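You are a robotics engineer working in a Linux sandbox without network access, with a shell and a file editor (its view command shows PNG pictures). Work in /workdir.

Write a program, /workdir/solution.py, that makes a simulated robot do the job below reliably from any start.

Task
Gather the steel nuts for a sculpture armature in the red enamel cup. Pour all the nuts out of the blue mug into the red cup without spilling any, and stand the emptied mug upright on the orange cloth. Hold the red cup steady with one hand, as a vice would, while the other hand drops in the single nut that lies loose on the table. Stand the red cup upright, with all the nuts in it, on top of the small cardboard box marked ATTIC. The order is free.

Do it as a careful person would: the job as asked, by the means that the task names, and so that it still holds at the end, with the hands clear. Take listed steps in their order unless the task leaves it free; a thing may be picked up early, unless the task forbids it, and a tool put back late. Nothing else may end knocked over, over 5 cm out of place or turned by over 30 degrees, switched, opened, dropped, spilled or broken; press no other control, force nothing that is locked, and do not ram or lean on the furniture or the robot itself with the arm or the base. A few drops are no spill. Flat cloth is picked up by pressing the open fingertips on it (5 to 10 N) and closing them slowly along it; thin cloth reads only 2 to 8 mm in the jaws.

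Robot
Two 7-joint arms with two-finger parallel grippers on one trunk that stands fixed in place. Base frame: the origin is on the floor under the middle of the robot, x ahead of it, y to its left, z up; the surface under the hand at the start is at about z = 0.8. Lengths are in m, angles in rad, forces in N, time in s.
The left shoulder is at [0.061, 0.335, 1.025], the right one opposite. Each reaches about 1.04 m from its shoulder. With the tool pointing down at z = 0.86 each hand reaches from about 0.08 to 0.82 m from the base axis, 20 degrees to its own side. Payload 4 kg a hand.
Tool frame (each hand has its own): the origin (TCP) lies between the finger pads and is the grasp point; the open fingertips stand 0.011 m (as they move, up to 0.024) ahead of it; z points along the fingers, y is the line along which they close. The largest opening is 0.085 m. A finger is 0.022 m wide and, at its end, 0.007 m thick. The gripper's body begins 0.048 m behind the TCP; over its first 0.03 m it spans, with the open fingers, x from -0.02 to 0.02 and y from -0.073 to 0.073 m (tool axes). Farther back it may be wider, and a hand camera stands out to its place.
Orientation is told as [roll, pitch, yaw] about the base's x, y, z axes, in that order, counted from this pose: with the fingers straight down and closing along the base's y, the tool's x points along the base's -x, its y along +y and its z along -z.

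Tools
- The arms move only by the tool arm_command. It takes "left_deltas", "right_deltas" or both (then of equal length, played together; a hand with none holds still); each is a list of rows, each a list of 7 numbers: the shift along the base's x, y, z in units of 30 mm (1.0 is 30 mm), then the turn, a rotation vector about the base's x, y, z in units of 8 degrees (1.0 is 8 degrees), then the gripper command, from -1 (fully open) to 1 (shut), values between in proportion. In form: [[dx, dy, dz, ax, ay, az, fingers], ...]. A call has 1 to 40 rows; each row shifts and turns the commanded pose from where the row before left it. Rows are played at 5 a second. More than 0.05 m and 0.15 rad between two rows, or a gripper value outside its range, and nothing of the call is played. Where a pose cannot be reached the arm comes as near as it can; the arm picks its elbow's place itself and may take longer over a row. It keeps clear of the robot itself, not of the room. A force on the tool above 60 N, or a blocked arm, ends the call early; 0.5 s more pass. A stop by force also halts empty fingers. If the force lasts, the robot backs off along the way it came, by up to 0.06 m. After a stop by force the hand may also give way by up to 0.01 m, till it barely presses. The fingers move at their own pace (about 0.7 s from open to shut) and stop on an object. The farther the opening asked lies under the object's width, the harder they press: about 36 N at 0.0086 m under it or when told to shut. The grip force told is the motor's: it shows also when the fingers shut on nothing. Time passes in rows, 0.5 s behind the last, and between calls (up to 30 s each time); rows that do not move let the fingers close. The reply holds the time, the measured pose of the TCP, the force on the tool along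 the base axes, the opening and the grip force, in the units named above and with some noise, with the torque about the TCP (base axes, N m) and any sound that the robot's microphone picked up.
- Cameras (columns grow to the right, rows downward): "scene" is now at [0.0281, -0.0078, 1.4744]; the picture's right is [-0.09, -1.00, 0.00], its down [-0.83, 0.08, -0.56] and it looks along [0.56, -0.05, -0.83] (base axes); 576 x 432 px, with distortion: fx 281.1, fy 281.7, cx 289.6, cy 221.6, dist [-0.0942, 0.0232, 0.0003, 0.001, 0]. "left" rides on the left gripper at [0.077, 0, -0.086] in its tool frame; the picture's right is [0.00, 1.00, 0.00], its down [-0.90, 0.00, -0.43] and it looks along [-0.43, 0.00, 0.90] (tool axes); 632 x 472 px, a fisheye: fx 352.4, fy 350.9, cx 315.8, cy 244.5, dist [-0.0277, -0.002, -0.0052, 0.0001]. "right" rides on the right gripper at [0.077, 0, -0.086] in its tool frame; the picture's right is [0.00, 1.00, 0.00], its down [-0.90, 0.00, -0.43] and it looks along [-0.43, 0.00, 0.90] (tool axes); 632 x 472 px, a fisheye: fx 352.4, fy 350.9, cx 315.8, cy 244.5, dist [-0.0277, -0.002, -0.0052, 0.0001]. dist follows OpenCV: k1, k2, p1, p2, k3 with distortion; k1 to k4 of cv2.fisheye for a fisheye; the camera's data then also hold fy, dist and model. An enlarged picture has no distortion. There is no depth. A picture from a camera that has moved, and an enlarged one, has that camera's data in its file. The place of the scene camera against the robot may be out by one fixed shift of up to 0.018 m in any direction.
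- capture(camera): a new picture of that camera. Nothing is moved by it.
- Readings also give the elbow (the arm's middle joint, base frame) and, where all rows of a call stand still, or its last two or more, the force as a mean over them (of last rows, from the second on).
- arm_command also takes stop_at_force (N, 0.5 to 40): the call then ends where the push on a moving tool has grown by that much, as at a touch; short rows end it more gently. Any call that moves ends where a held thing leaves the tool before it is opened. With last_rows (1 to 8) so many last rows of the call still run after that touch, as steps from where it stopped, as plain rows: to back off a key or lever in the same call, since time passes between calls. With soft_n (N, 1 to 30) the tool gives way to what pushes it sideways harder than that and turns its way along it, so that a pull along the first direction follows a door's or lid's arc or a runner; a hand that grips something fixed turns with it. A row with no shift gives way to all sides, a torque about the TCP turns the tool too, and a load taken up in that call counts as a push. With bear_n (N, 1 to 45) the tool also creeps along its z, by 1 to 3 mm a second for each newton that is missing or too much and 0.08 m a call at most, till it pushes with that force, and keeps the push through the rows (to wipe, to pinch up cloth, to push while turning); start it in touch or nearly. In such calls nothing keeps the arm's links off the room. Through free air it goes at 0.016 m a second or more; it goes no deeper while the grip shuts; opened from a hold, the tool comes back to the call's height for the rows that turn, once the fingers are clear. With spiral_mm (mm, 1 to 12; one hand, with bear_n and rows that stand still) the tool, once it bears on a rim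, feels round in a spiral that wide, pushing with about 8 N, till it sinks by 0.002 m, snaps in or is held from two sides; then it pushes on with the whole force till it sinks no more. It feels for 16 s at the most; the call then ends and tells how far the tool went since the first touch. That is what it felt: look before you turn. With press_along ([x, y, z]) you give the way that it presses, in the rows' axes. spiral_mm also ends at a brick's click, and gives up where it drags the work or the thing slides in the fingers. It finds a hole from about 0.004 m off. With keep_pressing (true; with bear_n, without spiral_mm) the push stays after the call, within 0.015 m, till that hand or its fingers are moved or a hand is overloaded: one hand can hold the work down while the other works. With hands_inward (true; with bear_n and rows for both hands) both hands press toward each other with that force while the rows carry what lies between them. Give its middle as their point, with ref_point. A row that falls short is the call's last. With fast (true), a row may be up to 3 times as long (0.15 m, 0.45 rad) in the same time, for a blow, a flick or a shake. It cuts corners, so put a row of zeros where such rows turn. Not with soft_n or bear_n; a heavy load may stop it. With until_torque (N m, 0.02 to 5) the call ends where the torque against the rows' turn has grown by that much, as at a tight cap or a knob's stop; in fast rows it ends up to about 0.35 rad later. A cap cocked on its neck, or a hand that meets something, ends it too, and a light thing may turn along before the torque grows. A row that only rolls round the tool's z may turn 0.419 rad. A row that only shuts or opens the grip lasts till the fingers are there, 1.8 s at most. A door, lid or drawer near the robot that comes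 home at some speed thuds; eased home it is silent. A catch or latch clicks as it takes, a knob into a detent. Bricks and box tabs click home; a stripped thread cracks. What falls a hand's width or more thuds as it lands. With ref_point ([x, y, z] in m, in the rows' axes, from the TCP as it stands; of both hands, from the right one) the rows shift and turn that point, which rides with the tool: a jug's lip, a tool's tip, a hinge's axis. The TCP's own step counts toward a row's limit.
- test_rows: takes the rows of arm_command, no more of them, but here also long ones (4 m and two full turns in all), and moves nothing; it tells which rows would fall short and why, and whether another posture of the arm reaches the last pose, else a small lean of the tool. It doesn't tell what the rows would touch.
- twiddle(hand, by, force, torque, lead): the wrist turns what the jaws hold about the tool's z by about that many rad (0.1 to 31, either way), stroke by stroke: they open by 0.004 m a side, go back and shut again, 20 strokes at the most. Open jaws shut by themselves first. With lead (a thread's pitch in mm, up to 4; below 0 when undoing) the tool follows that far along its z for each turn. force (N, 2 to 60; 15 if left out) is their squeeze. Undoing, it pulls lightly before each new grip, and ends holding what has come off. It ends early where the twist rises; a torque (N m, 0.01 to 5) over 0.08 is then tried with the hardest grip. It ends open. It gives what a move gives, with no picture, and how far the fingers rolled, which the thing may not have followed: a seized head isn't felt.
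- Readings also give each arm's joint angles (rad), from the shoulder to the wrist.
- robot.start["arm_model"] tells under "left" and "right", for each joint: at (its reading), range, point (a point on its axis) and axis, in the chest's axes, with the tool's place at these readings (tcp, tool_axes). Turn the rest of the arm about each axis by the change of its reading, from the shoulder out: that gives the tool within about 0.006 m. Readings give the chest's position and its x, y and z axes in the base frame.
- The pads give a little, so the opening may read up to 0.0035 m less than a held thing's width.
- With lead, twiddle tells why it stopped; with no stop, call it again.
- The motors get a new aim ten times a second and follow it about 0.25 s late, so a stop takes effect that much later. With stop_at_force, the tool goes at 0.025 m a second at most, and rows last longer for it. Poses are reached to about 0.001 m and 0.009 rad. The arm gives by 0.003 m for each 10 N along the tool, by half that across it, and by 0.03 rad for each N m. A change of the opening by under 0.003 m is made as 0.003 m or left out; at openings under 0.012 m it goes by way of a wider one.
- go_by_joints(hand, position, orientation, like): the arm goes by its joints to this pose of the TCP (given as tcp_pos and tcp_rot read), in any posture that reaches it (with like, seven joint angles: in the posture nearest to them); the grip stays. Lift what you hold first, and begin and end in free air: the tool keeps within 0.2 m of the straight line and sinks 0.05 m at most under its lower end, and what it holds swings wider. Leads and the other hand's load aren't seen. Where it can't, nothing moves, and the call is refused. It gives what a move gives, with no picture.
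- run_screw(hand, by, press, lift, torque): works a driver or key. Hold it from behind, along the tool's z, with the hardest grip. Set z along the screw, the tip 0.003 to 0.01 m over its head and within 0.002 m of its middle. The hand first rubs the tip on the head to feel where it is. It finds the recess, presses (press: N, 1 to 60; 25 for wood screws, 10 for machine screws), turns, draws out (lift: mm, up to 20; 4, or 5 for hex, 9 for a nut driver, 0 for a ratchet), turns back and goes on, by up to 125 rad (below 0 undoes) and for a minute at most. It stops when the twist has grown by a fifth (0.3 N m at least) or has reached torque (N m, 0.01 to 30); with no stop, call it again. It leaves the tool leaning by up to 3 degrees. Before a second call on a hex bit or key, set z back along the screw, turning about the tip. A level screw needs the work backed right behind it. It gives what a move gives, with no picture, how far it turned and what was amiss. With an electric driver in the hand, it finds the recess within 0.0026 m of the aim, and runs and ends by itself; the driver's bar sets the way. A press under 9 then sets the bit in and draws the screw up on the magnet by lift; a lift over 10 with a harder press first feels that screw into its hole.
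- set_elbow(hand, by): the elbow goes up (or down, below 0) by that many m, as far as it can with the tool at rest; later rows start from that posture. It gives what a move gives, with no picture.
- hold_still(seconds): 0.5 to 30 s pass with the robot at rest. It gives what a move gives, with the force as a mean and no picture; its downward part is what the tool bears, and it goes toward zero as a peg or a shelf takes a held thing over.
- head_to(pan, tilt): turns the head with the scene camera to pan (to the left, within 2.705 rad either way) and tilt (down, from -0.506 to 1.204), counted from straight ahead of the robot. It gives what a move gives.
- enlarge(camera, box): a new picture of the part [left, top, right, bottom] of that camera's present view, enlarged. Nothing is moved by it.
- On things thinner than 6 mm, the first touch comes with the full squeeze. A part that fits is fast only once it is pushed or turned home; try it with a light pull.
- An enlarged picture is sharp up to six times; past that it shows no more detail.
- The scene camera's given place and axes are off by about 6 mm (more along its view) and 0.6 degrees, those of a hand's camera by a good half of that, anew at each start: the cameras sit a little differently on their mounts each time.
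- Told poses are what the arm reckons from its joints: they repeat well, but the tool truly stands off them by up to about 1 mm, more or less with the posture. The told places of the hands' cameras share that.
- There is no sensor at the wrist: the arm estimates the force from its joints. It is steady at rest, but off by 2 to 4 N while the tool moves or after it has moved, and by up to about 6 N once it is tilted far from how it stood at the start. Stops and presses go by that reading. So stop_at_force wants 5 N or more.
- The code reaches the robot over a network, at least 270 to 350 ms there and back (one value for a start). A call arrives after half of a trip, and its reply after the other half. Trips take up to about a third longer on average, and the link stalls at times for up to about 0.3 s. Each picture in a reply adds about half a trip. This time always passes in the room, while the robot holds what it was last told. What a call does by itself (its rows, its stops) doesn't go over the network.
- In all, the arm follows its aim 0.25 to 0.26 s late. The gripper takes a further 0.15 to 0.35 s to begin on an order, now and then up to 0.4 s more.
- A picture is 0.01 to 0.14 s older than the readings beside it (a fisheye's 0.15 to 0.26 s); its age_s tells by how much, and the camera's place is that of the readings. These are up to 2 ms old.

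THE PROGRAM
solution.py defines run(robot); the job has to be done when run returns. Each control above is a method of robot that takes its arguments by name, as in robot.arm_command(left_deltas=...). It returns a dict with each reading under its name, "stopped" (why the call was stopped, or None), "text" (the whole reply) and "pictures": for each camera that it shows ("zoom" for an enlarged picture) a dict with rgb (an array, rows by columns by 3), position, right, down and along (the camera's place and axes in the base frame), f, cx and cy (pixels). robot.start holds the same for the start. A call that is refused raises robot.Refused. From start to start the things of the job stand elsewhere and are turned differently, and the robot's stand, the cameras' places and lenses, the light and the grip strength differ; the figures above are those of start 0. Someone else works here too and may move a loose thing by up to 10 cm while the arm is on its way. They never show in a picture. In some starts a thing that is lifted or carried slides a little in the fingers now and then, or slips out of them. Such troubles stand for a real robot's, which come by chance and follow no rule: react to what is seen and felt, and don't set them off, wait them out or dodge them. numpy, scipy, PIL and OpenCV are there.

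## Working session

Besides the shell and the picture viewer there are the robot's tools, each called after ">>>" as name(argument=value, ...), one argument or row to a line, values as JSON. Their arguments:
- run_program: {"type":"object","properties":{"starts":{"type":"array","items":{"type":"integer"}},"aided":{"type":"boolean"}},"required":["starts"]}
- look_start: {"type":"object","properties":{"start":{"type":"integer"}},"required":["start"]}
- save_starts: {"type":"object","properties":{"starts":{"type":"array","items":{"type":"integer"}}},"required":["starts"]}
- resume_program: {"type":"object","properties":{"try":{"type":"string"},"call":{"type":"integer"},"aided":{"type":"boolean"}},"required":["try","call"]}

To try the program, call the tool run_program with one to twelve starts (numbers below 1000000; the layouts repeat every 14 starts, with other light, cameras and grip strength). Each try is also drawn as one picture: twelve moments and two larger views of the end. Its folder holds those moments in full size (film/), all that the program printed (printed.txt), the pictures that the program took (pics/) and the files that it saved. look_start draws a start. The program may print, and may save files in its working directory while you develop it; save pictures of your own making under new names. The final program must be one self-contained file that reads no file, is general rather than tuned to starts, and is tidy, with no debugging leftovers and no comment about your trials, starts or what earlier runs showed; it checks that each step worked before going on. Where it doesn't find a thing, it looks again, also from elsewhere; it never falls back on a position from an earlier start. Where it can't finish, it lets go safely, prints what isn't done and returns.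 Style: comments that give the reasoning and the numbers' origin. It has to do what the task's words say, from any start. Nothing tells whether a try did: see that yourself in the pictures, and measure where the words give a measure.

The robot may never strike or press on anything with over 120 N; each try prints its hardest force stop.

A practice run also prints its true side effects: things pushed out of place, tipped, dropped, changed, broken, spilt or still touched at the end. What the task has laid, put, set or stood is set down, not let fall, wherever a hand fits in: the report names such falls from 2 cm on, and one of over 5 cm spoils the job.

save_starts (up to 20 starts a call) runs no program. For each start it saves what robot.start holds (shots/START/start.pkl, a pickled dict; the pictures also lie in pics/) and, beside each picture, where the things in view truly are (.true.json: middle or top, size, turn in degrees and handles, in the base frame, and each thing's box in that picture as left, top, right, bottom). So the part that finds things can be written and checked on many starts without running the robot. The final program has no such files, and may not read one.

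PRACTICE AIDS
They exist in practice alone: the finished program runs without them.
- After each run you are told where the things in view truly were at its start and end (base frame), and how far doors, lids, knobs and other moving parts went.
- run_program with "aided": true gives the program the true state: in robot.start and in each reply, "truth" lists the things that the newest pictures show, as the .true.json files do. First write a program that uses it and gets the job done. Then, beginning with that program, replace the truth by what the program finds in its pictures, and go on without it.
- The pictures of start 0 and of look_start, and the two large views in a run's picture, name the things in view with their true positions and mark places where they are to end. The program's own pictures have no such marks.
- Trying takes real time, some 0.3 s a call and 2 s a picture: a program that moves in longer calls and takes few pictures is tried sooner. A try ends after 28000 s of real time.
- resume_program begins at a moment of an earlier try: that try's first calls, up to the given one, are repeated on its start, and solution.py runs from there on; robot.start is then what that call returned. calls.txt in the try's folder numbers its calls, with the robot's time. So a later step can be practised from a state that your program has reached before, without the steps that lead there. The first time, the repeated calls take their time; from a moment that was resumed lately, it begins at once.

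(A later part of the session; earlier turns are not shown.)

```bash
cd /workdir && cat src/a_head.py && cat src/b_see.py | head -420
```

```text
"""Gather the steel nuts in the red enamel cup and stand it on the ATTIC box.

The steps, each checked in the pictures and repeated if it did not work:
  1. One hand grips the blue mug across its body, pours it into the red cup
     and stands it on the orange cloth.
  2. One hand picks up the loose nut; the other clamps the cup's rim while the
     nut is let go inside the cup.
  3. One hand carries the cup by its rim onto the box marked ATTIC.

Every grip and path is chosen from many candidates by its clearance to what the
cameras saw and by how far it keeps the arm from its joint limits.

Units are m, N and s. Angles are in degrees, except joint angles and rotation
vectors (rad). Poses are 4 x 4 matrices in the base frame.
"""
from contextlib import suppress
from copy import copy
from dataclasses import dataclass, field
from itertools import product

import cv2
import numpy as np
from scipy import ndimage, optimize
from scipy.spatial.transform import Rotation

TABLE = 0.80                    # height of the table top
TABLE_SIZE = (0.60, 1.20)
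BOX_SIZE = (0.22, 0.16, 0.10)   # both small cardboard boxes
BOX_TOP = TABLE + BOX_SIZE[2]
CLOTH_SIZE = (0.177, 0.177)
NUT_FLATS, NUT_HEIGHT = 0.019, 0.009    # an M12 nut
FULL_OPENING = 0.085
HANDS = ("left", "right")
AZIMUTHS = np.arange(0, 360, 15)
CUBE = np.array(list(product((-1, 1), repeat=3)))   # its corners


@dataclass(frozen=True)
class Kind:
    """The size of a vessel."""
    name: str
    radius: float
    height: float
    handle_reach: float  # from the axis to the far side of the handle
    outline: tuple       # radius, bottom and top of the cylinder that looks most like it

    def handle_balls(self):
        """The handle's loop as balls (x, y, z, radius), in the vessel's own frame."""
        angles = np.radians([-60, -30, 0, 30, 60])
        out = self.radius + (self.handle_reach - self.radius - 0.007) * np.cos(angles)
        up = self.height * (0.6 + 0.27 * np.sin(angles))
        return np.c_[out, np.zeros(5), up, np.full(5, 0.008)]


MUG = Kind("blue mug", 0.039, 0.095, 0.077, (0.0375, 0.010, 0.101))
CUP = Kind("red cup", 0.043, 0.080, 0.075, (0.0425, 0.003, 0.078))


class Setback(Exception):
    """A step did not go as meant; the hands are put in order and it is tried again."""


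# ---------------------------------------------------------------- geometry

def turned(vectors):
    """Rotation matrices for rotation vectors, of any leading shape."""
    vectors = np.asarray(vectors, float)
    return Rotation.from_rotvec(vectors.reshape(-1, 3)).as_matrix().reshape(vectors.shape + (3,))


def turn_between(start, end):
    """Rotation vectors (base axes) that take the poses start to the poses end."""
    change = end[..., :3, :3] @ np.swapaxes(start[..., :3, :3], -1, -2)
    return Rotation.from_matrix(change.reshape(-1, 3, 3)).as_rotvec().reshape(change.shape[:-1])


def shift(x=0.0, y=0.0, z=0.0):
    pose = np.eye(4)
    pose[:3, 3] = x, y, z
    return pose


def yaw(angle):
    c, s = np.cos(np.radians(angle)), np.sin(np.radians(angle))
    return np.array([[c, -s, 0, 0], [s, c, 0, 0], [0, 0, 1, 0], [0, 0, 0, 1]])


def pitch(angle):
    c, s = np.cos(np.radians(angle)), np.sin(np.radians(angle))
    return np.array([[c, 0, s, 0], [0, 1, 0, 0], [-s, 0, c, 0], [0, 0, 0, 1]])


def pointing(azimuth, dip, camera_above=True):
    """A tool that points toward azimuth, dip below level, its jaws closing level."""
    return yaw(azimuth) @ pitch(90 + dip) @ yaw(180 if camera_above else 0)


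def wrapped(angle):
    return (np.asarray(angle) + 180) % 360 - 180


def heading(vector):
    return float(np.degrees(np.arctan2(vector[1], vector[0])))


def circle(radius, count):
    """Points on a level circle round the origin."""
    angles = np.arange(count) * 2 * np.pi / count
    return radius * np.c_[np.cos(angles), np.sin(angles), np.zeros(count)]


def apply(poses, points):
    """The points (n, 3) carried by each of the poses (..., 4, 4)."""
    return points @ np.swapaxes(poses[..., :3, :3], -1, -2) + poses[..., None, :3, 3]


def blend(start, end, share):
    """Poses a share of the way from start to end, as the arm's rows would go."""
    pose = start + share * (end - start)
    pose[..., :3, :3] = turned(share * turn_between(start, end)) @ start[..., :3, :3]
    return pose


def subdivided(paths):
    """Paths (count, waypoints, 4, 4) in steps of at most 4 cm and 0.3 rad."""
    poses = [paths[:, 0]]
    for k in range(paths.shape[1] - 1):
        start, end = paths[:, k], paths[:, k + 1]
        steps = int(1 + max(np.linalg.norm(end[:, :3, 3] - start[:, :3, 3], axis=1).max() / 0.04,
                            np.linalg.norm(turn_between(start, end), axis=1).max() / 0.3))
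        poses += [blend(start, end, (n + 1) / steps) for n in range(steps)]
    return np.stack(poses, axis=1)


# ---------------------------------------------------------------- the arms

class Arm:
    """Kinematics of one arm, for many postures at a time."""

    def __init__(self, model, chest):
        self.rest = np.array(model["at"])
        self.limits = np.array(model["range"]).T
        self.points = np.array(model["point"]) + chest
        axes = np.array(model["axis"])
        self.axes = axes / np.linalg.norm(axes, axis=1, keepdims=True)
        self.tool = shift(*(np.array(model["tcp"]) + chest))
        self.tool[:3, :3] = Rotation.from_matrix(np.array(model["tool_axes"]).T).as_matrix()

    def chain(self, joints):
        """The tool's poses, and a point on and the direction of each joint's axis."""
        link = np.tile(np.eye(4), (len(joints), 1, 1))
        points, axes = [], []
        for j, (point, axis) in enumerate(zip(self.points, self.axes)):
            points.append(link[:, :3, :3] @ point + link[:, :3, 3])
            axes.append(link[:, :3, :3] @ axis)
            link[:, :3, :3] = link[:, :3, :3] @ turned(np.outer(joints[:, j] - self.rest[j], axis))
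            link[:, :3, 3] = points[-1] - link[:, :3, :3] @ point
        return link @ self.tool, np.stack(points, axis=1), np.stack(axes, axis=1)

    def solve(self, joints, goals, rounds, free=np.ones(7)):
        """The least joint motion toward the goals, and whether they were reached."""
        for _ in range(rounds):
            tools, points, axes = self.chain(joints)
            error = np.c_[goals[:, :3, 3] - tools[:, :3, 3], turn_between(tools, goals)]
            levers = np.cross(axes, tools[:, None, :3, 3] - points)
            effect = np.concatenate([levers, axes], axis=2) * free[:, None]
            damped = np.swapaxes(effect, 1, 2) @ effect + 1e-4 * np.eye(6)
            step = (effect @ np.linalg.solve(damped, error[..., None]))[..., 0]
            joints = joints + step / np.maximum(1, np.abs(step).max(axis=1, keepdims=True) / 0.5)
        return joints, np.linalg.norm(error[:, :3], axis=1) < 0.01

    def postures(self, goals):
        """Both wrist flips of an elbow-up posture for each goal: (2, count, 7)."""
        seed = np.r_[0.0, 0.5, -0.2, 1.6, 0.0, 1.0, 0.0]
        free = np.r_[1, 1, 0, 1, 1, 1, 1]   # the upper arm's roll is what swings the elbow out
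        joints = self.solve(np.tile(seed, (len(goals), 1)), goals, 25, free)[0]
        flipped = joints * [1, 1, 1, 1, 1, -1, 1] + [0, 0, 0, 0, np.pi, 0, np.pi]
        both = np.stack([joints, self.solve(flipped, goals, 3, free)[0]])
        return (both + np.pi) % (2 * np.pi) - np.pi

    def follow(self, joints, paths):
        """Follow finely divided paths as the robot does, by the least joint motion.

        Gives the last postures, the ease, and the elbows and wrists on the way.
        The ease (rad) is the least distance to a joint limit, to a stretched
        elbow or to a straight wrist, where the joints would have to whip round.
        """
        ease, links = np.full(len(paths), np.inf), []
        for k in range(paths.shape[1]):
            joints, reached = self.solve(joints, paths[:, k], 3)
            to_limit = np.minimum(joints - self.limits[0], self.limits[1] - joints).min(axis=1)
            to_straight = np.minimum(joints[:, 3] - 0.25, np.abs(joints[:, 5]) - 0.1)
            ease = np.minimum(ease, np.where(reached, np.minimum(to_limit, to_straight), -1))
            links.append(self.chain(joints)[1][:, [3, 5]])
        return joints, ease, np.stack(links, axis=1)


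def fingertip(opening):
    """How far the tips stand ahead of the TCP: 11 mm when open, 24 mm when shut."""
    return 0.024 - 0.013 * (opening / FULL_OPENING) ** 2.5


def hand_balls(opening):
    """The hand and wrist as balls (x, y, z, radius) in the tool frame; fingers first."""
    half, tip = opening / 2, fingertip(opening)
    pairs = [(0, half + 0.003, tip - 0.010, 0.010),     # fingertip
             (0, half + 0.005, tip - 0.027, 0.012),     # root of the pad
             (0, half + 0.014, tip - 0.053, 0.019),     # knuckle
             (0, 0.050, -0.072, 0.023),                 # outer link
             (0.056, 0.030, -0.160, 0.023)]             # white camera bar on the wrist
    singles = [(0, 0, -0.085, 0.037), (0, 0, -0.125, 0.044),              # gripper body
               (0.080, 0, -0.103, 0.028), (0.055, 0, -0.125, 0.020),      # hand camera, its bracket
               (0.056, 0, -0.160, 0.023), (0, 0, -0.170, 0.048),
               (0, 0, -0.215, 0.048), (0, 0, -0.260, 0.048), (0, 0, -0.310, 0.062)]
    return np.array([(x, side * y, z, r) for x, y, z, r in pairs for side in (1, -1)] + singles)


def carried(balls, pose):
    """Balls given in the frame pose, told in the frame that pose is told in."""
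    return np.c_[apply(pose, balls[:, :3]), balls[:, 3]]


def forearm_balls(links):
    """Balls along the forearm, from the elbows and wrists (..., 2, 3)."""
    shares = np.linspace(0, 0.8, 5)[:, None]
    centres = links[..., :1, :] * (1 - shares) + links[..., 1:, :] * shares
    return centres, np.r_[0.065, 0.05, 0.05, 0.05, 0.05]


# ---------------------------------------------------------------- the things on the table

@dataclass
class Vessel:
    kind: Kind
    foot: np.ndarray    # middle of its base
    handle: float       # azimuth of the handle

    @property
    def pose(self):
        """Origin in the middle of the base, x toward the handle."""
        return shift(*self.foot) @ yaw(self.handle)

    def balls(self):
        """The whole outline, in the vessel's own frame."""
        rings = [circle(self.kind.radius - 0.002, 12) + [0, 0, z]
                 for z in np.linspace(0.002, self.kind.height - 0.002, 4)]
        return np.r_[np.c_[np.concatenate(rings), np.full(48, 0.002)], self.kind.handle_balls()]


def footprint_distance(pose, size, points):
    """Level distance to the rectangle of that size round pose."""
    local = np.abs((points - pose[:3, 3]) @ pose[:3, :2]) - np.array(size[:2]) / 2
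    return np.linalg.norm(np.maximum(local, 0), axis=-1)


def column_distance(outside, top, points):
    """Distance to an upright solid, given the distance from its footprint."""
    return np.hypot(np.maximum(outside, 0), np.maximum(points[..., 2] - top, 0))


def ball_distance(balls, points):
    return np.min([np.linalg.norm(points - ball[:3], axis=-1) - ball[3] for ball in balls], axis=0)


class Grid:
    """A level raster: rows run along x and columns along y."""

    def __init__(self, low, high, step):
        self.low, self.step = np.array(low, float), step
        self.shape = tuple(np.round((np.array(high) - self.low) / step).astype(int) + 1)

    @classmethod
    def around(cls, centre, half, step):
        return cls(centre[:2] - half, centre[:2] + half, step)

    def refined(self, step):
        return Grid(self.low, self.place(np.array(self.shape) - 1), step)

    def points(self, z):
        cells = np.moveaxis(np.indices(self.shape), 0, -1)
        return np.dstack([self.place(cells), np.full(self.shape, z)])

    def place(self, cells):
        return self.low + self.step * np.asarray(cells)

    def lookup(self, raster, points):
        cells = np.clip(np.round((points[..., :2] - self.low) / self.step).astype(int),
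                        0, np.array(self.shape) - 1)
        return raster[cells[..., 0], cells[..., 1]]


WORKTOP = Grid((0.10, -0.76), (1.10, 0.76), 0.004)     # all that either hand can reach


@dataclass
class Room:
    """What the hands have to keep clear of."""
    table: np.ndarray = None                      # the pose of its top's middle
    cloth: np.ndarray = None                      # the pose of its middle
    vessels: dict = field(default_factory=dict)   # by kind
    boxes: dict = field(default_factory=dict)     # by label: the pose of the lid's middle
    clutter: list = field(default_factory=list)   # (top, distance from it on WORKTOP)
    nuts: list = field(default_factory=list)      # the place on the table of each loose one

    def clearance(self, points, radii, gripped=None, carrying=None, table=True):
        """Least gap between the balls (count, steps, n, 3) and the room, for each of count.

        Of the vessel being gripped only the handle counts; the one being carried is left out.
        """
        distances = [points[..., 2] - TABLE] if table else []
        distances += [column_distance(WORKTOP.lookup(raster, points), top, points)
                      for top, raster in self.clutter]
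        for lid in self.boxes.values():
            distances.append(column_distance(footprint_distance(lid, BOX_SIZE, points), BOX_TOP, points))
        for kind, vessel in self.vessels.items():
            if kind is not carrying:
                distances.append(ball_distance(carried(kind.handle_balls(), vessel.pose), points))
            if kind is not carrying and kind is not gripped:
                outside = np.linalg.norm(points[..., :2] - vessel.foot[:2], axis=-1) - kind.radius
                distances.append(column_distance(outside, vessel.foot[2] + kind.height, points))
        # The robot's neck is a pole on the base axis.
        distances.append(np.linalg.norm(points[..., :2], axis=-1) - 0.07)
        return (np.min(distances, axis=0) - radii).min(axis=(1, 2))


# ---------------------------------------------------------------- pictures and colours

# A colour is (redness, yellowness, light) = (log R/G, log G/B, log G), with each camera's
# cast taken out. Redness and yellowness add up to the warmth. Whatever the lamp, they read:
#   wood (0.24, 0.36)       cardboard (0.16, 0.29)    cloth (0.5, 0.68)
#   red cup (1.0, 0.4)      blue mug (-0.35, -0.5)    white, grey and steel about (0, 0.05)
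# Cardboard lids are 0.3 lighter than the wood, white print and paper 0.7.
WOOD = np.array([0.24, 0.36])


class View:
    """A picture, looked up by points in the base frame."""

    def __init__(self, picture, cast=(0, 0), offset=(0, 0, 0), fingers=()):
        self.lens, self.fingers = picture, fingers
        self.axes = np.array([picture["right"], picture["down"], picture["along"]], float)
        self.origin = np.array(picture["position"]) + offset @ self.axes
< truncated lines 343-460 >
...st with the verdicts, if by the share least.

    Where the thing was last seen, it may be partly hidden by now, and less will do.
    """
    favour = 0 if last is None else 0.15 * (np.linalg.norm(WORKTOP.points(z) - last[:3, 3], axis=-1) < 0.02)
    found = []
    for angle in angles:
        weights = ndimage.rotate(pattern / np.abs(pattern).sum(), angle, order=1)
        scores = cv2.filter2D(verdicts.astype(np.float32), -1, weights, borderType=cv2.BORDER_CONSTANT) + favour
        found.append((scores.max(), *WORKTOP.place(np.unravel_index(scores.argmax(), scores.shape)), angle))
    score, x, y, angle = max(found)
    return shift(x, y, z) @ yaw(angle) if score > least else None


def patch(size, border=0.0):
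    """A pattern that wants a rectangle, and a border of something else round it."""
    inside = np.ones(np.round(np.array(size) / WORKTOP.step).astype(int))
    return np.pad(inside, round(border / WORKTOP.step), constant_values=-1)


def find_table(views):
    """Only the table top reads as wood at the same place from several sides."""
    votes = sum(1.0 * is_wood(*view.colours(WORKTOP.points(TABLE))[:2]) for view in views)
    return match(np.where(votes >= 2, 1, -0.2), patch(TABLE_SIZE), range(-12, 13, 2), TABLE, 0.3)


def find_cloth(views, last):
    def judge(redness, yellowness, _):
        orange = ndimage.binary_closing(is_cloth(redness, yellowness), np.ones((7, 7)))  # over its stripes
        return np.where(orange, 1, -1 * is_wood(redness, yellowness))

    return match(mosaic(views, TABLE, judge), patch(CLOTH_SIZE, 0.02), range(0, 90, 6), TABLE, 0.3, last)


# The white print on each lid, as strokes: (width, points) in mm from the lid's middle.
PRINTS = {
    "ATTIC": [(10, [(-77, -28), (-63, 30), (-48, -28)]), (8, [(-71, -13), (-54, -13)]),
              (10, [(-30, -28), (-30, 30)]), (10, [(3, -28), (3, 30)]), (8, [(-40, 30), (14, 30)]),
              (10, [(29, -28), (29, 30)]),
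              (10, [(73, 14), (70, 28), (52, 28), (48, 0), (52, -27), (70, -27), (73, -12)])],
    "CELLAR": [(20, [(-110, -46), (110, -46)]), (8, [(-92, 21), (35, 21)])]}    # a band, small letters


def find_lid(views, label, last):
    """The lid with that label: half of the pattern wants its print, half wants cardboard round it."""
    def judge(redness, yellowness, light):
        warmth = redness + yellowness
        white = (warmth < 0.35) & (light > 0.35)
        strokes = white & ~ndimage.binary_opening(white, np.ones((9, 9)))
        return 1 * strokes - ((warmth > 0.35) & (warmth < 0.55) & (light > 0))

    size = np.round(np.array(BOX_SIZE[:2]) * 1000).astype(int)
    ink = np.zeros(size, np.float32)
    for width, points in PRINTS[label]:
        cv2.polylines(ink, [np.int32(points + size // 2)[:, ::-1].copy()], False, 1, width)
    ink = cv2.resize(ink, patch(BOX_SIZE[:2]).shape[::-1], interpolation=cv2.INTER_AREA)
    pattern = ink / ink.sum() - (1 - ink) / (1 - ink).sum()
    return match(mosaic(views, BOX_TOP, judge), pattern, range(0, 360, 5), BOX_TOP, 0.42, last)


# ---------------------------------------------------------------- finding the mug and the cup

class Outline:
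    """What the rays of one view that pass near a point say about a vessel there."""

    def __init__(self, view, kind, point, reach):
        self.kind, self.origin = kind, view.origin
        ahead = point - view.origin
        steps = np.linspace(-1, 1, 90) * (0.085 + reach)
        rays = ahead + np.stack(np.meshgrid(steps, steps), axis=-1) @ np.linalg.svd(ahead[None])[2][1:]
        redness, yellowness, light = view.colours(view.origin + rays).reshape(3, -1)
        self.rays, self.blur = rays.reshape(-1, 3), 2 * (steps[1] - steps[0])
        # What is dark may be a finger in the way, and speaks only weakly against the vessel.
        lit = sign(light + np.maximum(redness, 0) - np.log(60), 0.3)
        pale = sign(0.25 - np.abs(redness + yellowness - 0.15), 0.15)
        self.wall = np.maximum(glazed(redness, yellowness, kind), -0.6 - 0.4 * lit)
        self.mouth = np.maximum(np.minimum(pale, lit), -0.6 - 0.4 * lit)

    def cover(self, pose):
        """How far each ray meets the coloured wall, and the white mouth, of the vessel at pose."""
        radius, bottom, top = self.kind.outline
        eye, rays = (self.origin - pose[:3, 3]) @ pose[:3, :3], self.rays @ pose[:3, :3]
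        to_base, to_rim = (np.array([[bottom], [top]]) - eye[2]) / (rays[:, 2] + 1e-12)
        to_axis = -rays[:, :2] @ eye[:2] / (rays[:, :2] ** 2).sum(axis=1)

        def within(along):
            off_axis = np.hypot(eye[0] + along * rays[:, 0], eye[1] + along * rays[:, 1])
            return np.clip((radius - off_axis) / self.blur + 0.5, 0, 1)

        body = within(np.clip(to_axis, np.minimum(to_base, to_rim), np.maximum(to_base, to_rim)))
        mouth = within(to_rim) * (eye[2] > top)
        return body - mouth, mouth

    def area(self, pose):
        return np.sum(self.cover(pose)) + 1

    def agreement(self, pose):
        wall, mouth = self.cover(pose)
        return wall @ self.wall + mouth @ self.mouth

    def firmness(self, pose):
        """The share of the agreement that is lost, at the least, 3 cm from pose."""
        beside = max(self.agreement(shift(*step) @ pose) for step in circle(0.03, 12))
        return (self.agreement(pose) - max(beside, 0)) / self.area(pose)

    def handle_votes(self, pose):
        """For each of AZIMUTHS, how well a handle there agrees with what is seen beside the body."""
        loops = apply(pose @ np.array([yaw(azimuth) for azimuth in AZIMUTHS]), self.kind.handle_balls()[:, :3])
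        sights, units = loops - self.origin, self.rays / np.linalg.norm(self.rays, axis=1, keepdims=True)
        misses = (sights ** 2).sum(axis=-1)[..., None] - (sights @ units.T) ** 2
        return (misses.min(axis=1) < 0.009 ** 2) @ ((1 - sum(self.cover(pose))) * (self.wall + 0.3))


def fit_vessel(views, kind, foot, reach, handle=None):
    """The vessel that stands within about reach of foot; None if no hand's camera shows it.

    The scene camera's place is too unsure to help with more than the handle.
    """
    places, weights, votes = [], [], 0
    for view in views:
        outline = Outline(view, kind, foot + [0, 0, kind.height / 2], reach + 0.02)

        def score(place):
            return outline.agreement(shift(*place, foot[2]))

        start = max(Grid.around(foot, reach, 0.01).points(0)[..., :2].reshape(-1, 2), key=score)
        pose = shift(*climb(score, start, 0.005), foot[2])
        firmness = outline.firmness(pose)
        if firmness > 0.1:
            votes = votes + outline.handle_votes(pose)
            if view.on_hand:
                places.append(pose[:3, 3])
                weights.append((firmness / np.sum((view.origin - foot) ** 2)) ** 2)
    if not places:
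        return None
    return Vessel(kind, np.average(places, axis=0, weights=weights),
                  AZIMUTHS[np.argmax(votes)] if handle is None else handle)


def find_vessel(views, kind, lids):
    """Search the table and the lids for where the vessel's colour shows from most sides."""
    feet, votes = WORKTOP.points(TABLE), 0
    for lid in lids:
        feet[footprint_distance(lid, BOX_SIZE, feet) == 0, 2] = BOX_TOP
    for view in views:
        glaze = glazed(*view.colours(feet + [0, 0, kind.height / 3])[:2], kind) > 0.8
        votes = votes + np.sqrt(ndimage.gaussian_filter(1.0 * glaze, 0.025 / WORKTOP.step))
    return fit_vessel(views, kind, feet[np.unravel_index(votes.argmax(), votes.shape)], 0.05)


def fit_slide(view, kind, pose):
    """The pose of a held vessel by its outline; pose itself unless it has clearly slid from there."""
    outline = Outline(view, kind, (pose @ shift(z=0.7 * kind.height))[:3, 3], 0.01)
    area = outline.area(pose)

    def slid(change):
        """Shifted, and tilted about the rim's middle; a tilt counts by what it does 5 cm from there."""
        motion = shift(*change[:3])
        motion[:3, :3] = turned(np.r_[change[3:] / 0.05, 0])
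        return pose @ shift(z=kind.height) @ motion @ shift(z=-kind.height)

    def score(change):
        # Coming nearer, to cover more of a pale wall behind it, must not pay; 1 cm costs 0.02.
        return outline.agreement(slid(change)) / max(area, outline.area(slid(change))) - 200 * change @ change

    best = climb(score, climb(score, np.zeros(5), 0.004), 0.004)
    return slid(best) if score(best) > score(np.zeros(5)) + 0.05 else pose


def seen_into_mug(view, poses, points):
    """Which of the points (n, 3) inside the mug show through its mouth, 7 mm clear of the rim's outside."""
    eyes = apply(np.linalg.inv(poses), view.origin[None])
    at_rim = points + (eyes - points) * (MUG.height - points[:, 2:]) / (eyes[..., 2:] - points[:, 2:])
    return np.linalg.norm(at_rim[..., :2], axis=-1) < MUG.radius - 0.007


def fit_mug_tilt(view, pose):
    """The held mug's pose, turned about its mouth until the edge of its bottom fits; None if it never does.

    The hand's camera looks into the mug, whose outline then tells little of how far it
    has swivelled between the pads. The edge is a crisp line, 33 mm from the axis and
    15 mm up; a circle scores 0.7 or more on it and mostly under 0.5 elsewhere.
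    """
    mouth = (pose @ shift(z=MUG.height))[:3, 3]
    # The tilt, and some play to the side and in depth for the error of the mouth's place.
    trials = np.array(list(product(np.radians(np.arange(-21, 21.1, 0.75)),
                                   np.linspace(-0.004, 0.004, 9), np.linspace(-0.008, 0.008, 5))))
    turns = np.tile(np.eye(4), (len(trials), 1, 1))
    turns[:, :3, :3] = turned(trials[:, :1] * view.axes[0])
    poses = shift(*mouth) @ turns @ shift(*-mouth) @ pose
    rings = np.array([circle(0.033 + step * 0.0007, 96) for step in (-3, -1, 1, 3)]) + [0, 0, 0.015]
    points = apply(poses, rings.reshape(-1, 3)) + trials[:, None, 1:] @ view.axes[[0, 2]]
    light = np.nan_to_num(view.colours(points)[2]).reshape(len(poses), 4, -1)
    # The third difference across the edge leaves out soft shading; the mean along it, the grain.
    edge = np.abs(ndimage.uniform_filter1d(np.diff(light, 3, axis=1)[:, 0], 9, mode="wrap"))
    shown = seen_into_mug(view, poses, rings[1])
    scores = (np.tanh(edge / 0.12) * shown).sum(axis=1) / (shown.sum(axis=1) + 8)
    return poses[scores.argmax()] if scores.max() > 0.62 else None


def fit_held(view, kind, pose):
    """The pose of the vessel in the hand that view is from, where pose is what was last known."""
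    slid = fit_slide(view, kind, pose)
    if kind is CUP:
        return slid
    fits = (fit_mug_tilt(view, start) for start in (slid, pose))
    return next((fit for fit in fits if fit is not None), pose)


def shows_nuts(view, pose):
    """Whether the mug's bottom has sharp detail: bare it reads under 0.07, with nuts over 0.13."""
    points = Grid.around(np.zeros(2), 0.03, 0.001).points(0.012)
    light = view.colours(apply(pose, points))[2]
    detail = np.abs(ndimage.gaussian_filter(light, 1) - ndimage.gaussian_filter(light, 3)).ravel()
    points = points.reshape(-1, 3)
    shown = (np.linalg.norm(points[:, :2], axis=1) < 0.022) & seen_into_mug(view, pose, points)
    return np.sum(detail[shown] > 0.1) > 0.05 * shown.sum()


# ---------------------------------------------------------------- finding nuts and obstacles

def vessel_solids(kind, pose, margin):
    """Point sets that enclose a vessel's body and its handle."""
    ring = circle(kind.radius + margin, 16)
    handle = CUBE * [0.02 + margin, 0.008 + margin, 0.03] + [kind.handle_reach - 0.02, 0, 0.6 * kind.height]
    return [apply(pose, np.r_[ring, ring + [0, 0, kind.outline[2] + margin / 2]]), apply(pose, handle)]


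def finger_solids(tool, opening):
    """Point sets that enclose the fingers, from one of their balls to the next, and the palm."""
    balls = hand_balls(opening)[:8, None]
    cubes = balls[..., :3] + np.clip(balls[..., 3:], 0.014, 0.017) * CUBE
    parts = [np.r_[cubes[n], cubes[n + 2]] for n in range(6)] + [np.r_[cubes[6], cubes[7]] * [2, 1, 1]]
    return [apply(tool, part) for part in parts]


def known_solids(room):
    """Point sets that enclose the boxes and vessels, with 8 mm for the errors of their places."""
    box = CUBE * (np.array(BOX_SIZE) / 2 + 0.008) - [0, 0, BOX_SIZE[2] / 2]
    return [apply(lid, box) for lid in room.boxes.values()] + [
        solid for kind, vessel in room.vessels.items() for solid in vessel_solids(kind, vessel.pose, 0.008)]


def steel_spots(view, solids, grid):
    """How much greyer a nut-sized spot at each cell is than nearly all of a ring round it.

    A nut's top face gives 0.3 to 0.45, or half of that in the hand's shadow; its sides
    mirror the table. What the solids hide is taken for wood.
    """
    points = grid.points(TABLE + NUT_HEIGHT)
    redness, yellowness, light = colours = np.nan_to_num(view.colours(points))
    colours[:2, view.hidden(solids, points) & (light > 0)] = WOOD[:, None]
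    warmth = np.maximum(redness + yellowness, 0)
    spot = ndimage.gaussian_filter(warmth, 0.005 / grid.step)
    ground = ndimage.gaussian_filter(warmth * is_ground(redness, yellowness), 0.0015 / grid.step)
    steps = np.round(circle(0.016 / grid.step, 16)[:, :2]).astype(int)
    ring = np.minimum(np.sort([np.roll(ground, step, axis=(0, 1)) for step in steps], axis=0)[2], 0.7)
    return np.where(view.hidden(view.fingers, points), 0, ring - spot)


def find_nuts(views, room, grid, least):
    """The places on the grid where a hand's camera shows a loose nut, the clearest first."""
    points, solids = grid.points(TABLE), known_solids(room)
    scores = np.max([steel_spots(view, solids, grid) for view in views if view.on_hand], axis=0)
    # Where the cloth's stripes cross, they give up to 0.2.
    scores -= 0.1 * (footprint_distance(room.cloth, CLOTH_SIZE, points) < 0.01)
    scores[footprint_distance(room.table, np.array(TABLE_SIZE) - 0.03, points) > 0] = 0
    nuts = []
    while scores.max() > least:
        distances = np.linalg.norm(points - points[np.unravel_index(scores.argmax(), grid.shape)], axis=-1)
        nuts.append(points[(distances < 0.012) & (scores > 0.6 * scores.max())].mean(axis=0))
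        scores[distances < 0.03] = 0    # two far views may place one nut 2 cm apart
    return nuts


def find_clutter(views, room):
    """Whatever else stands about, as (top, distance from it on WORKTOP).

    A place at some level is taken if a view sees something unknown there and no view
    sees past it to the ground. Such things are under 4 cm high (letter, meter) or
    under 12 cm (cash box), and the wall stands 3 cm behind the table.
    """
    points, table = WORKTOP.points(TABLE), room.table
    clutter = [(2.0, np.maximum(TABLE_SIZE[0] / 2 + 0.02 - (points - table[:3, 3]) @ table[:3, 0], 0))]
    views = [view.without(known_solids(room)) for view in views]
    unknown = footprint_distance(room.cloth, CLOTH_SIZE, points) > 0.01
```

```bash
cd /workdir && sed -n 315,325p src/a_head.py; sed -n 1,125p src/b_see.py; echo ......; sed -n 415,440p src/b_see.py
```

```text
        for kind, vessel in self.vessels.items():
            if kind is not carrying:
                distances.append(ball_distance(carried(kind.handle_balls(), vessel.pose), points))
            if kind is not carrying and kind is not gripped:
                outside = np.linalg.norm(points[..., :2] - vessel.foot[:2], axis=-1) - kind.radius
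                distances.append(column_distance(outside, vessel.foot[2] + kind.height, points))
        # The robot's neck is a pole on the base axis.
        distances.append(np.linalg.norm(points[..., :2], axis=-1) - 0.07)
        return (np.min(distances, axis=0) - radii).min(axis=(1, 2))


# ---------------------------------------------------------------- pictures and colours

# A colour is (redness, yellowness, light) = (log R/G, log G/B, log G), with each camera's
# cast taken out. Redness and yellowness add up to the warmth. Whatever the lamp, they read:
#   wood (0.24, 0.36)       cardboard (0.16, 0.29)    cloth (0.5, 0.68)
#   red cup (1.0, 0.4)      blue mug (-0.35, -0.5)    white, grey and steel about (0, 0.05)
# Cardboard lids are 0.3 lighter than the wood, white print and paper 0.7.
WOOD = np.array([0.24, 0.36])


class View:
    """A picture, looked up by points in the base frame."""

    def __init__(self, picture, cast=(0, 0), offset=(0, 0, 0), fingers=()):
        self.lens, self.fingers = picture, fingers
        self.axes = np.array([picture["right"], picture["down"], picture["along"]], float)
        self.origin = np.array(picture["position"]) + offset @ self.axes
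        self.on_hand = picture.get("model") == "fisheye"
        # The 6 keeps the grain of dark pixels from reading as colour.
        red, green, blue = np.moveaxis(np.log(picture["rgb"].astype(np.float32) + 6), -1, 0)
        self.image = np.dstack([red - green - cast[0], green - blue - cast[1], green]).astype(np.float32)

    def pixels(self, points):
        x, y, z = np.moveaxis((points - self.origin) @ self.axes.T, -1, 0)
        lens, k = self.lens, self.lens["dist"]
        if self.on_hand:
            aside = np.maximum(np.hypot(x, y), 1e-9)
            angle = np.minimum(np.arctan2(aside, z), 1.4)
            scale = angle * np.polyval([k[3], k[2], k[1], k[0], 1], angle ** 2) / aside
            u, v = x * scale, y * scale
        else:
            x, y = x / np.maximum(z, 1e-3), y / np.maximum(z, 1e-3)
            square = np.minimum(x * x + y * y, 3)
            scale = np.polyval([k[4], k[1], k[0], 1], square)
            u = x * scale + 2 * k[2] * x * y + k[3] * (square + 2 * x * x)
            v = y * scale + 2 * k[3] * x * y + k[2] * (square + 2 * y * y)
        return np.stack([lens["cx"] + lens["f"] * u, lens["cy"] + lens["fy"] * v], axis=-1)

    def colours(self, points):
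        """The three parts of the colour seen toward each of a raster of points; NaN if unseen."""
        found = cv2.remap(self.image, self.pixels(points).astype(np.float32), None, cv2.INTER_LINEAR,
                          borderValue=(np.nan,) * 3)
        return np.moveaxis(found, -1, 0)

    def without(self, solids):
        """The view with some solids, each given as a set of points, blanked out."""
        view = copy(self)
        view.image = self.image.copy()
        for points in solids:
            hull = cv2.convexHull(np.clip(self.pixels(points), -5000, 5000).astype(np.int32))
            cv2.fillConvexPoly(view.image, hull, (np.nan,) * 3)
        return view

    def hidden(self, solids, points):
        """Which of a raster of points are behind the solids, or out of the picture."""
        return np.isnan(self.without(solids).colours(points)[2])

    def wood(self):
        """The colour of the table: that of most of what is warm on the worktop."""
        colours = self.colours(WORKTOP.points(TABLE)[::3, ::3]).reshape(3, -1)
        warm = colours[:, colours[0] + colours[1] > 0.3]
        return np.median(warm, axis=1) if warm.size else np.r_[WOOD, np.nan]


def sign(margin, width):
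    """-1 to 1 as the margin goes from -width to width; 0 where nothing is seen."""
    return np.nan_to_num(np.clip(margin / width, -1, 1))


def is_wood(redness, yellowness):
    return np.hypot(redness - WOOD[0], yellowness - WOOD[1]) < 0.12


def is_cloth(redness, yellowness):
    return (np.abs(redness - 0.5) < 0.15) & (np.abs(yellowness - 0.68) < 0.17)


def is_ground(redness, yellowness):
    """Wood, cloth or cardboard, also in shadow; not red ink or yellow plastic."""
    return (redness + yellowness > 0.35) & (np.abs(yellowness - redness - 0.1) < 0.2)


def glazed(redness, yellowness, kind):
    """How like the vessel's outside a colour is; the glaze mirrors some of the table."""
    if kind is CUP:
        return sign(np.minimum(redness - 0.45, redness - yellowness), 0.15)
    return sign(0.1 - redness - yellowness, 0.4)


def climb(score, start, step):
    """The nearby maximum of score, to a twentieth of the first step."""
    simplex = start + np.r_[np.zeros((1, len(start))), np.eye(len(start)) * step]
    return optimize.minimize(lambda x: -score(x), start, method="Nelder-Mead",
                             options=dict(initial_simplex=simplex, xatol=step / 20, fatol=np.inf)).x


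def mount_error(view, tool):
    """How far a hand's camera sits from its told place, in its own axes.

    It may be as much as the 3.5 mm that the open jaws have to spare round the mug.
    The side of each open finger is a light strip between the dark pad and the dark
    links, 45 to 50.5 mm from the middle, that begins 26.5 mm behind the TCP.
    """
    inner = [(0.045, z, 1, 0) for z in np.linspace(-0.022, 0.007, 6)]
    outer = [(0.0505, z, -1, 0) for z in np.linspace(-0.022, -0.005, 6)]
    root = [(y, -0.0265, 0, 1) for y in np.linspace(0.046, 0.0495, 6)]
    edges = apply(tool, np.array([(0.011, side * (y + inward * dy), z + inward * dz) for inward in (0.001, -0.001)
                                  for y, z, dy, dz in inner + outer + root for side in (1, -1)]))

    def contrast(offsets):
        light = view.colours(edges - np.reshape(offsets, (-1, 1, 3)) @ view.axes)[2]
        inside, outside = np.split(light, 2, axis=1)
        return np.tanh((inside - outside) / 0.5).mean(axis=1)

    offsets = np.array(list(product(np.linspace(-0.012, 0.012, 17), repeat=3)))
    best = climb(lambda offset: contrast(offset)[0], offsets[contrast(offsets).argmax()], 0.001)
    return best if contrast(best)[0] > 0.7 else np.zeros(3)


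# ---------------------------------------------------------------- finding flat things

def mosaic(views, z, judge):
    """judge's verdicts (1, -1, or 0 for none) at the level z of WORKTOP; near views count most."""
    points, total, weight = WORKTOP.points(z), np.zeros(WORKTOP.shape), 1e-6
    for view in views:
......
    under 12 cm (cash box), and the wall stands 3 cm behind the table.
    """
    points, table = WORKTOP.points(TABLE), room.table
    clutter = [(2.0, np.maximum(TABLE_SIZE[0] / 2 + 0.02 - (points - table[:3, 3]) @ table[:3, 0], 0))]
    views = [view.without(known_solids(room)) for view in views]
    unknown = footprint_distance(room.cloth, CLOTH_SIZE, points) > 0.01
    for nut in room.nuts:
        unknown &= np.linalg.norm(points - nut, axis=-1) > 0.03
    for level, top in ((0.010, 0.038), (0.070, 0.120)):
        seen, free = False, False
        for view in views:
            redness, yellowness, light = view.colours(points + [0, 0, level])
            past = is_ground(redness, yellowness)
            if level > 0.04:    # the low things are lighter than the wood, the high ones are not
                past |= light > view.wood()[2] + 0.3
            seen = seen | (~np.isnan(light) & ~past & view.on_hand)
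            # Less 8 mm for the error of a hand camera's place, or 2 cm for the scene camera's.
            free = free | ndimage.binary_erosion(past, iterations=2 if view.on_hand else 5)
        # Near the table's edge the rays go on to the floor or the wall instead.
        on_table = footprint_distance(table, np.array(TABLE_SIZE) - 0.03 - 1.5 * level, points) == 0
        taken = ndimage.binary_opening(seen & ~free & unknown & on_table, np.ones((5, 5)))
        if taken.any():
            clutter.append((TABLE + top, ndimage.distance_transform_edt(~taken) * WORKTOP.step))
    return clutter
```

```bash
cd /workdir && cat src/c_plan.py
```

```text
# ---------------------------------------------------------------- choosing grips and paths

HOVER = 1.06            # go_by_joints may sink 5 cm; from here that still clears everything
STANDOFF = 0.09         # a grip is approached along the fingers from this far
LOW, HIGH = 0.845, 0.935    # a carried vessel's base: over flat things, over the boxes
RIM_OPENING = 0.04      # jaws round the cup's 6 mm rim: 17 mm to spare on either side
RIM_GRIP = 0.011        # shut on it: the flat inner pad spans 5 mm of the wall's curve
NUT_OPENING = 0.04

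# The pour: (tilt, the lip's distance short of the cup's axis, its height over the rim).
# Steel on glaze slides from about 20 degrees, so 130 leaves nothing behind. The nuts
# leave at about 0.4 m/s and fly 25 mm before they are under the rim; a lip 15 mm short
# of the axis leaves 2 cm to the cup's wall on both sides of their flight.
POUR = [(20, 0.060, 0.070), (40, 0.040, 0.058), (60, 0.026, 0.044), (80, 0.018, 0.027),
        (95, 0.016, 0.018), (112, 0.015, 0.017), (130, 0.013, 0.017)]


@dataclass
class Plan:
    score: float
    path: np.ndarray    # tool poses
    start: np.ndarray   # joint angles at the first pose
    end: np.ndarray     # and at the last


def raised(pose, height):
    return shift(z=height) @ pose


def at_height(pose, z):
    return raised(pose, z - pose[2, 3])


def backed(pose, distance):
    return pose @ shift(z=-distance)


def rank(room, arm, paths, opening, joints=None, load=None, bonus=0.0, **ignored):
    """The workable ones of the paths as plans, best first.

    Without joints the arm may take up any posture at the first pose. load is the
    balls of what is carried; they are judged between lift-off and setting down.
    Clearance counts up to 3 cm and ease up to 0.5 rad; more of either is no better.
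    """
    paths = np.array(paths)
    bonus = np.broadcast_to(bonus, len(paths))
    fine, balls = subdivided(paths), hand_balls(opening)
    gaps = room.clearance(apply(fine, balls[:, :3]), balls[:, 3], **ignored)
    kept = np.flatnonzero(gaps > 0.006)
    if load is not None and len(kept):
        aloft = apply(subdivided(paths[kept, 1:-1]), load[:, :3])
        gaps[kept] = np.minimum(gaps[kept], room.clearance(aloft, load[:, 3], **ignored))
        kept = np.flatnonzero(gaps > 0.006)
    if not len(kept):
        return []
    if joints is None:
        starts, kept = arm.postures(paths[kept, 0]).reshape(-1, 7), np.tile(kept, 2)
    else:
        starts = np.tile(joints, (len(kept), 1))
    ends, ease, links = arm.follow(starts, fine[kept])
    gaps = np.minimum(gaps[kept], room.clearance(*forearm_balls(links)))
    scores = (np.minimum(gaps / 0.03, 1) + np.minimum(ease / 0.5, 1) + bonus[kept]
              - 0.04 * np.abs(ends - starts).sum(axis=1))
    return [Plan(scores[n], paths[kept[n]], starts[n], ends[n])
            for n in np.argsort(-scores) if gaps[n] > 0.006 and ease[n] > 0.05]


def with_sequel(plans, sequel, compared=4):
    """The plan that is best together with the best of what sequel(plan) offers after it."""
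    pairs = []
    for plan in plans[:40]:
        pairs += [(plan.score + after.score, plan) for after in sequel(plan)[:1]]
        if len(pairs) == compared:
            break
    return max(pairs, key=lambda pair: pair[0])[1] if pairs else None


def approach(grip):
    near = backed(grip, STANDOFF)
    return [at_height(near, max(HOVER, near[2, 3] + 0.02)), near, grip]


def load_of(vessel, tool):
    """The vessel's balls in the tool frame; its base may sag or slide down by 1 cm."""
    balls = vessel.balls()
    balls[balls[:, 2] < 0.01, 2] -= 0.01
    return carried(balls, np.linalg.inv(tool) @ vessel.pose)


def mug_grips(room, arm):
    """Jaws across the mug's body, from the side, the camera above so that it sees inside.

    The palm is 48 mm behind the TCP. Gripping 24 mm under the rim, with the TCP
    3 mm short of the axis, keeps it 5 mm off the rim at these dips.
    """
    axis = shift(*room.vessels[MUG].foot) @ shift(z=MUG.height - 0.024)
    paths = [approach(backed(axis @ pointing(azimuth, dip), 0.003))
             for azimuth, dip in product(AZIMUTHS, (25, 35))]
    return rank(room, arm, paths, FULL_OPENING, gripped=MUG)


def pours(room, arm, joints, tool, mug):
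    """Paths from the mug, upright in the hand at tool, to the end of the pour.

    The nuts go over the rim at a lip some way aside of where the hand points. As
    the mug tips, it is also swung round the cup's axis, so that the wrist can
    stay on its own side.
    """
    cup_rim = shift(*room.vessels[CUP].foot) @ shift(z=CUP.height)
    azimuth = heading(tool[:3, 2])
    paths, bonus = [], []
    for aside, base in product((-60, -45, -30, 30, 45, 60), (LOW, HIGH)):
        if abs(wrapped(azimuth + aside - mug.handle)) < 40:
            continue
        lip = shift(*mug.foot) @ yaw(azimuth + aside) @ shift(x=MUG.radius, z=MUG.height)
        beside = (0, 0.08, base + MUG.height - cup_rim[2, 3])
        tilting = [shift(x=-short, z=over) @ pitch(tilt) @ np.linalg.inv(lip) @ tool
                   for tilt, short, over in [beside] + POUR]
        tilting = [yaw(azimuth - heading(pose[:3, 2])) @ pose for pose in tilting]
        for first, swing in product(range(-60, 61, 15), (-30, 0, 30)):
            turns = np.linspace(first, first + swing, len(tilting))
            poses = [cup_rim @ yaw(turn) @ pose for turn, pose in zip(turns, tilting)]
            paths.append([tool, raised(tool, base - mug.foot[2])] + poses + poses[-1:])
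            # What slips out of the fingers just above the table stays upright.
            bonus.append(0.4 * (base == LOW))
    return rank(room, arm, paths, 2 * MUG.radius, joints, load_of(mug, tool), bonus, carrying=MUG)


def carries(room, arm, joints, tool, vessel, goal, opening):
    """Paths that stand the vessel, upright in the hand at tool, on the point goal.

    It stays low for as much of the way as is free, and may turn as it goes.
    """
    foot = shift(*vessel.foot)
    grip = np.linalg.inv(foot) @ tool
    start, goal = vessel.foot[:2], np.asarray(goal)
    paths, bonus = [], []
    for turn, low_share, bow in product(np.arange(-135, 136, 15), (0, 0.3, 0.6, 1), (0, -0.08, 0.08)):
        if low_share == 1 and goal[2] > LOW:
            continue
        across = np.array([start[1] - goal[1], goal[0] - start[0]])
        across *= bow / max(np.linalg.norm(across), 0.05)

        def passing(share, z):
            place = start + share * (goal[:2] - start) + across * np.sin(np.pi * share)
            return shift(*place, z) @ yaw(share * turn) @ grip

        first = max(LOW, vessel.foot[2]) if low_share else HIGH
        last = LOW if low_share == 1 else HIGH
        paths.append([tool, passing(0, first), passing(low_share / 2, first), passing(low_share, first),
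                      passing(low_share, last), passing((1 + low_share) / 2, last), passing(1, last),
                      passing(1, goal[2])])
        bonus.append(0.4 * low_share - abs(bow))
    return rank(room, arm, paths, opening, joints, load_of(vessel, tool), bonus, carrying=vessel.kind)


def rim_grips(room, arm, dips):
    """One finger inside the cup and one outside, the camera below and out of the way.

    The hand leans along the rim, so the pads lie flat on the wall. The TCP is
    4 mm under the rim: the tips reach 2 cm down and the knuckles stay above it.
    """
    cup = room.vessels[CUP]
    paths = [approach(shift(*cup.foot) @ yaw(azimuth) @ shift(-0.003, side * (CUP.radius - RIM_GRIP / 2), CUP.height - 0.004)
                      @ pointing(0, dip, camera_above=False))
             for azimuth, side, dip in product(AZIMUTHS, (1, -1), dips)]
    return rank(room, arm, paths, RIM_OPENING, gripped=CUP)


def nut_grips(room, arm, nut):
    """Jaws round the nut, the tips 2 mm over the table; it turns its flats to them by itself.

    A hand that leans reaches farther, but holds the nut with a corner of its pads.
    """
    paths, bonus = [], []
    for azimuth, lean in product(AZIMUTHS[::2], (0, 15, -15, 28, -28)):
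        corner = 0.011 * abs(np.sin(np.radians(lean)))
        tips = shift(*nut) @ shift(z=0.002 + corner) @ pointing(azimuth, 90 - lean)
        paths.append(approach(backed(tips, fingertip(NUT_FLATS) - corner / 2)))
        bonus.append(-abs(lean) / 50)
    return rank(room, arm, paths, NUT_OPENING, bonus=bonus, table=False)


def drops(room, arm, joints, tool, hold):
    """Paths from the lifted nut into the cup that the other hand holds at the pose hold.

    The hands lean apart like a V, and the nut goes into the half of the mouth that
    the holding hand leaves free, up to 25 mm deep: there the knuckles are about to
    meet the rim. The fourth pose is where to wait until the cup is held. Up to there
    the nut stays low if the way is free, so that it would not bounce far if it fell.
    """
    free_side = shift(*room.vessels[CUP].foot) @ yaw(heading(hold[:3, 2]))
    holder, balls = carried(hand_balls(RIM_GRIP), hold), hand_balls(NUT_FLATS + 0.012)
    paths, bonus = [], []
    for swing, (lean, depth), spin in product((-50, -25, 0, 25, 50), ((22, 0.025), (30, 0.020), (38, 0.015)),
                                              range(0, 360, 30)):
        tips = free_side @ shift(x=0.004, z=CUP.height - depth) @ pointing(180 + swing, 90 - lean) @ yaw(spin)
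        inside = backed(tips, fingertip(NUT_FLATS))
        over = backed(inside, 0.07)
        beside = shift(*(free_side @ yaw(swing))[:3, 0] * 0.10) @ over
        gap = (ball_distance(holder, apply(np.array([beside, over, inside]), balls[:, :3])) - balls[:, 3]).min()
        if gap < 0.008:
            continue
        for low_share in (0, 0.5, 1):
            rising = blend(tool, at_height(beside, tool[2, 3]), low_share)
            waiting = rising if low_share == 1 else beside
            paths.append([tool, rising, at_height(rising, waiting[2, 3]), waiting, beside, over, inside])
            bonus.append(min(gap / 0.025, 1) + 0.4 * low_share)
    return rank(room, arm, paths, NUT_FLATS, joints, bonus=bonus, gripped=CUP) if paths else []
```

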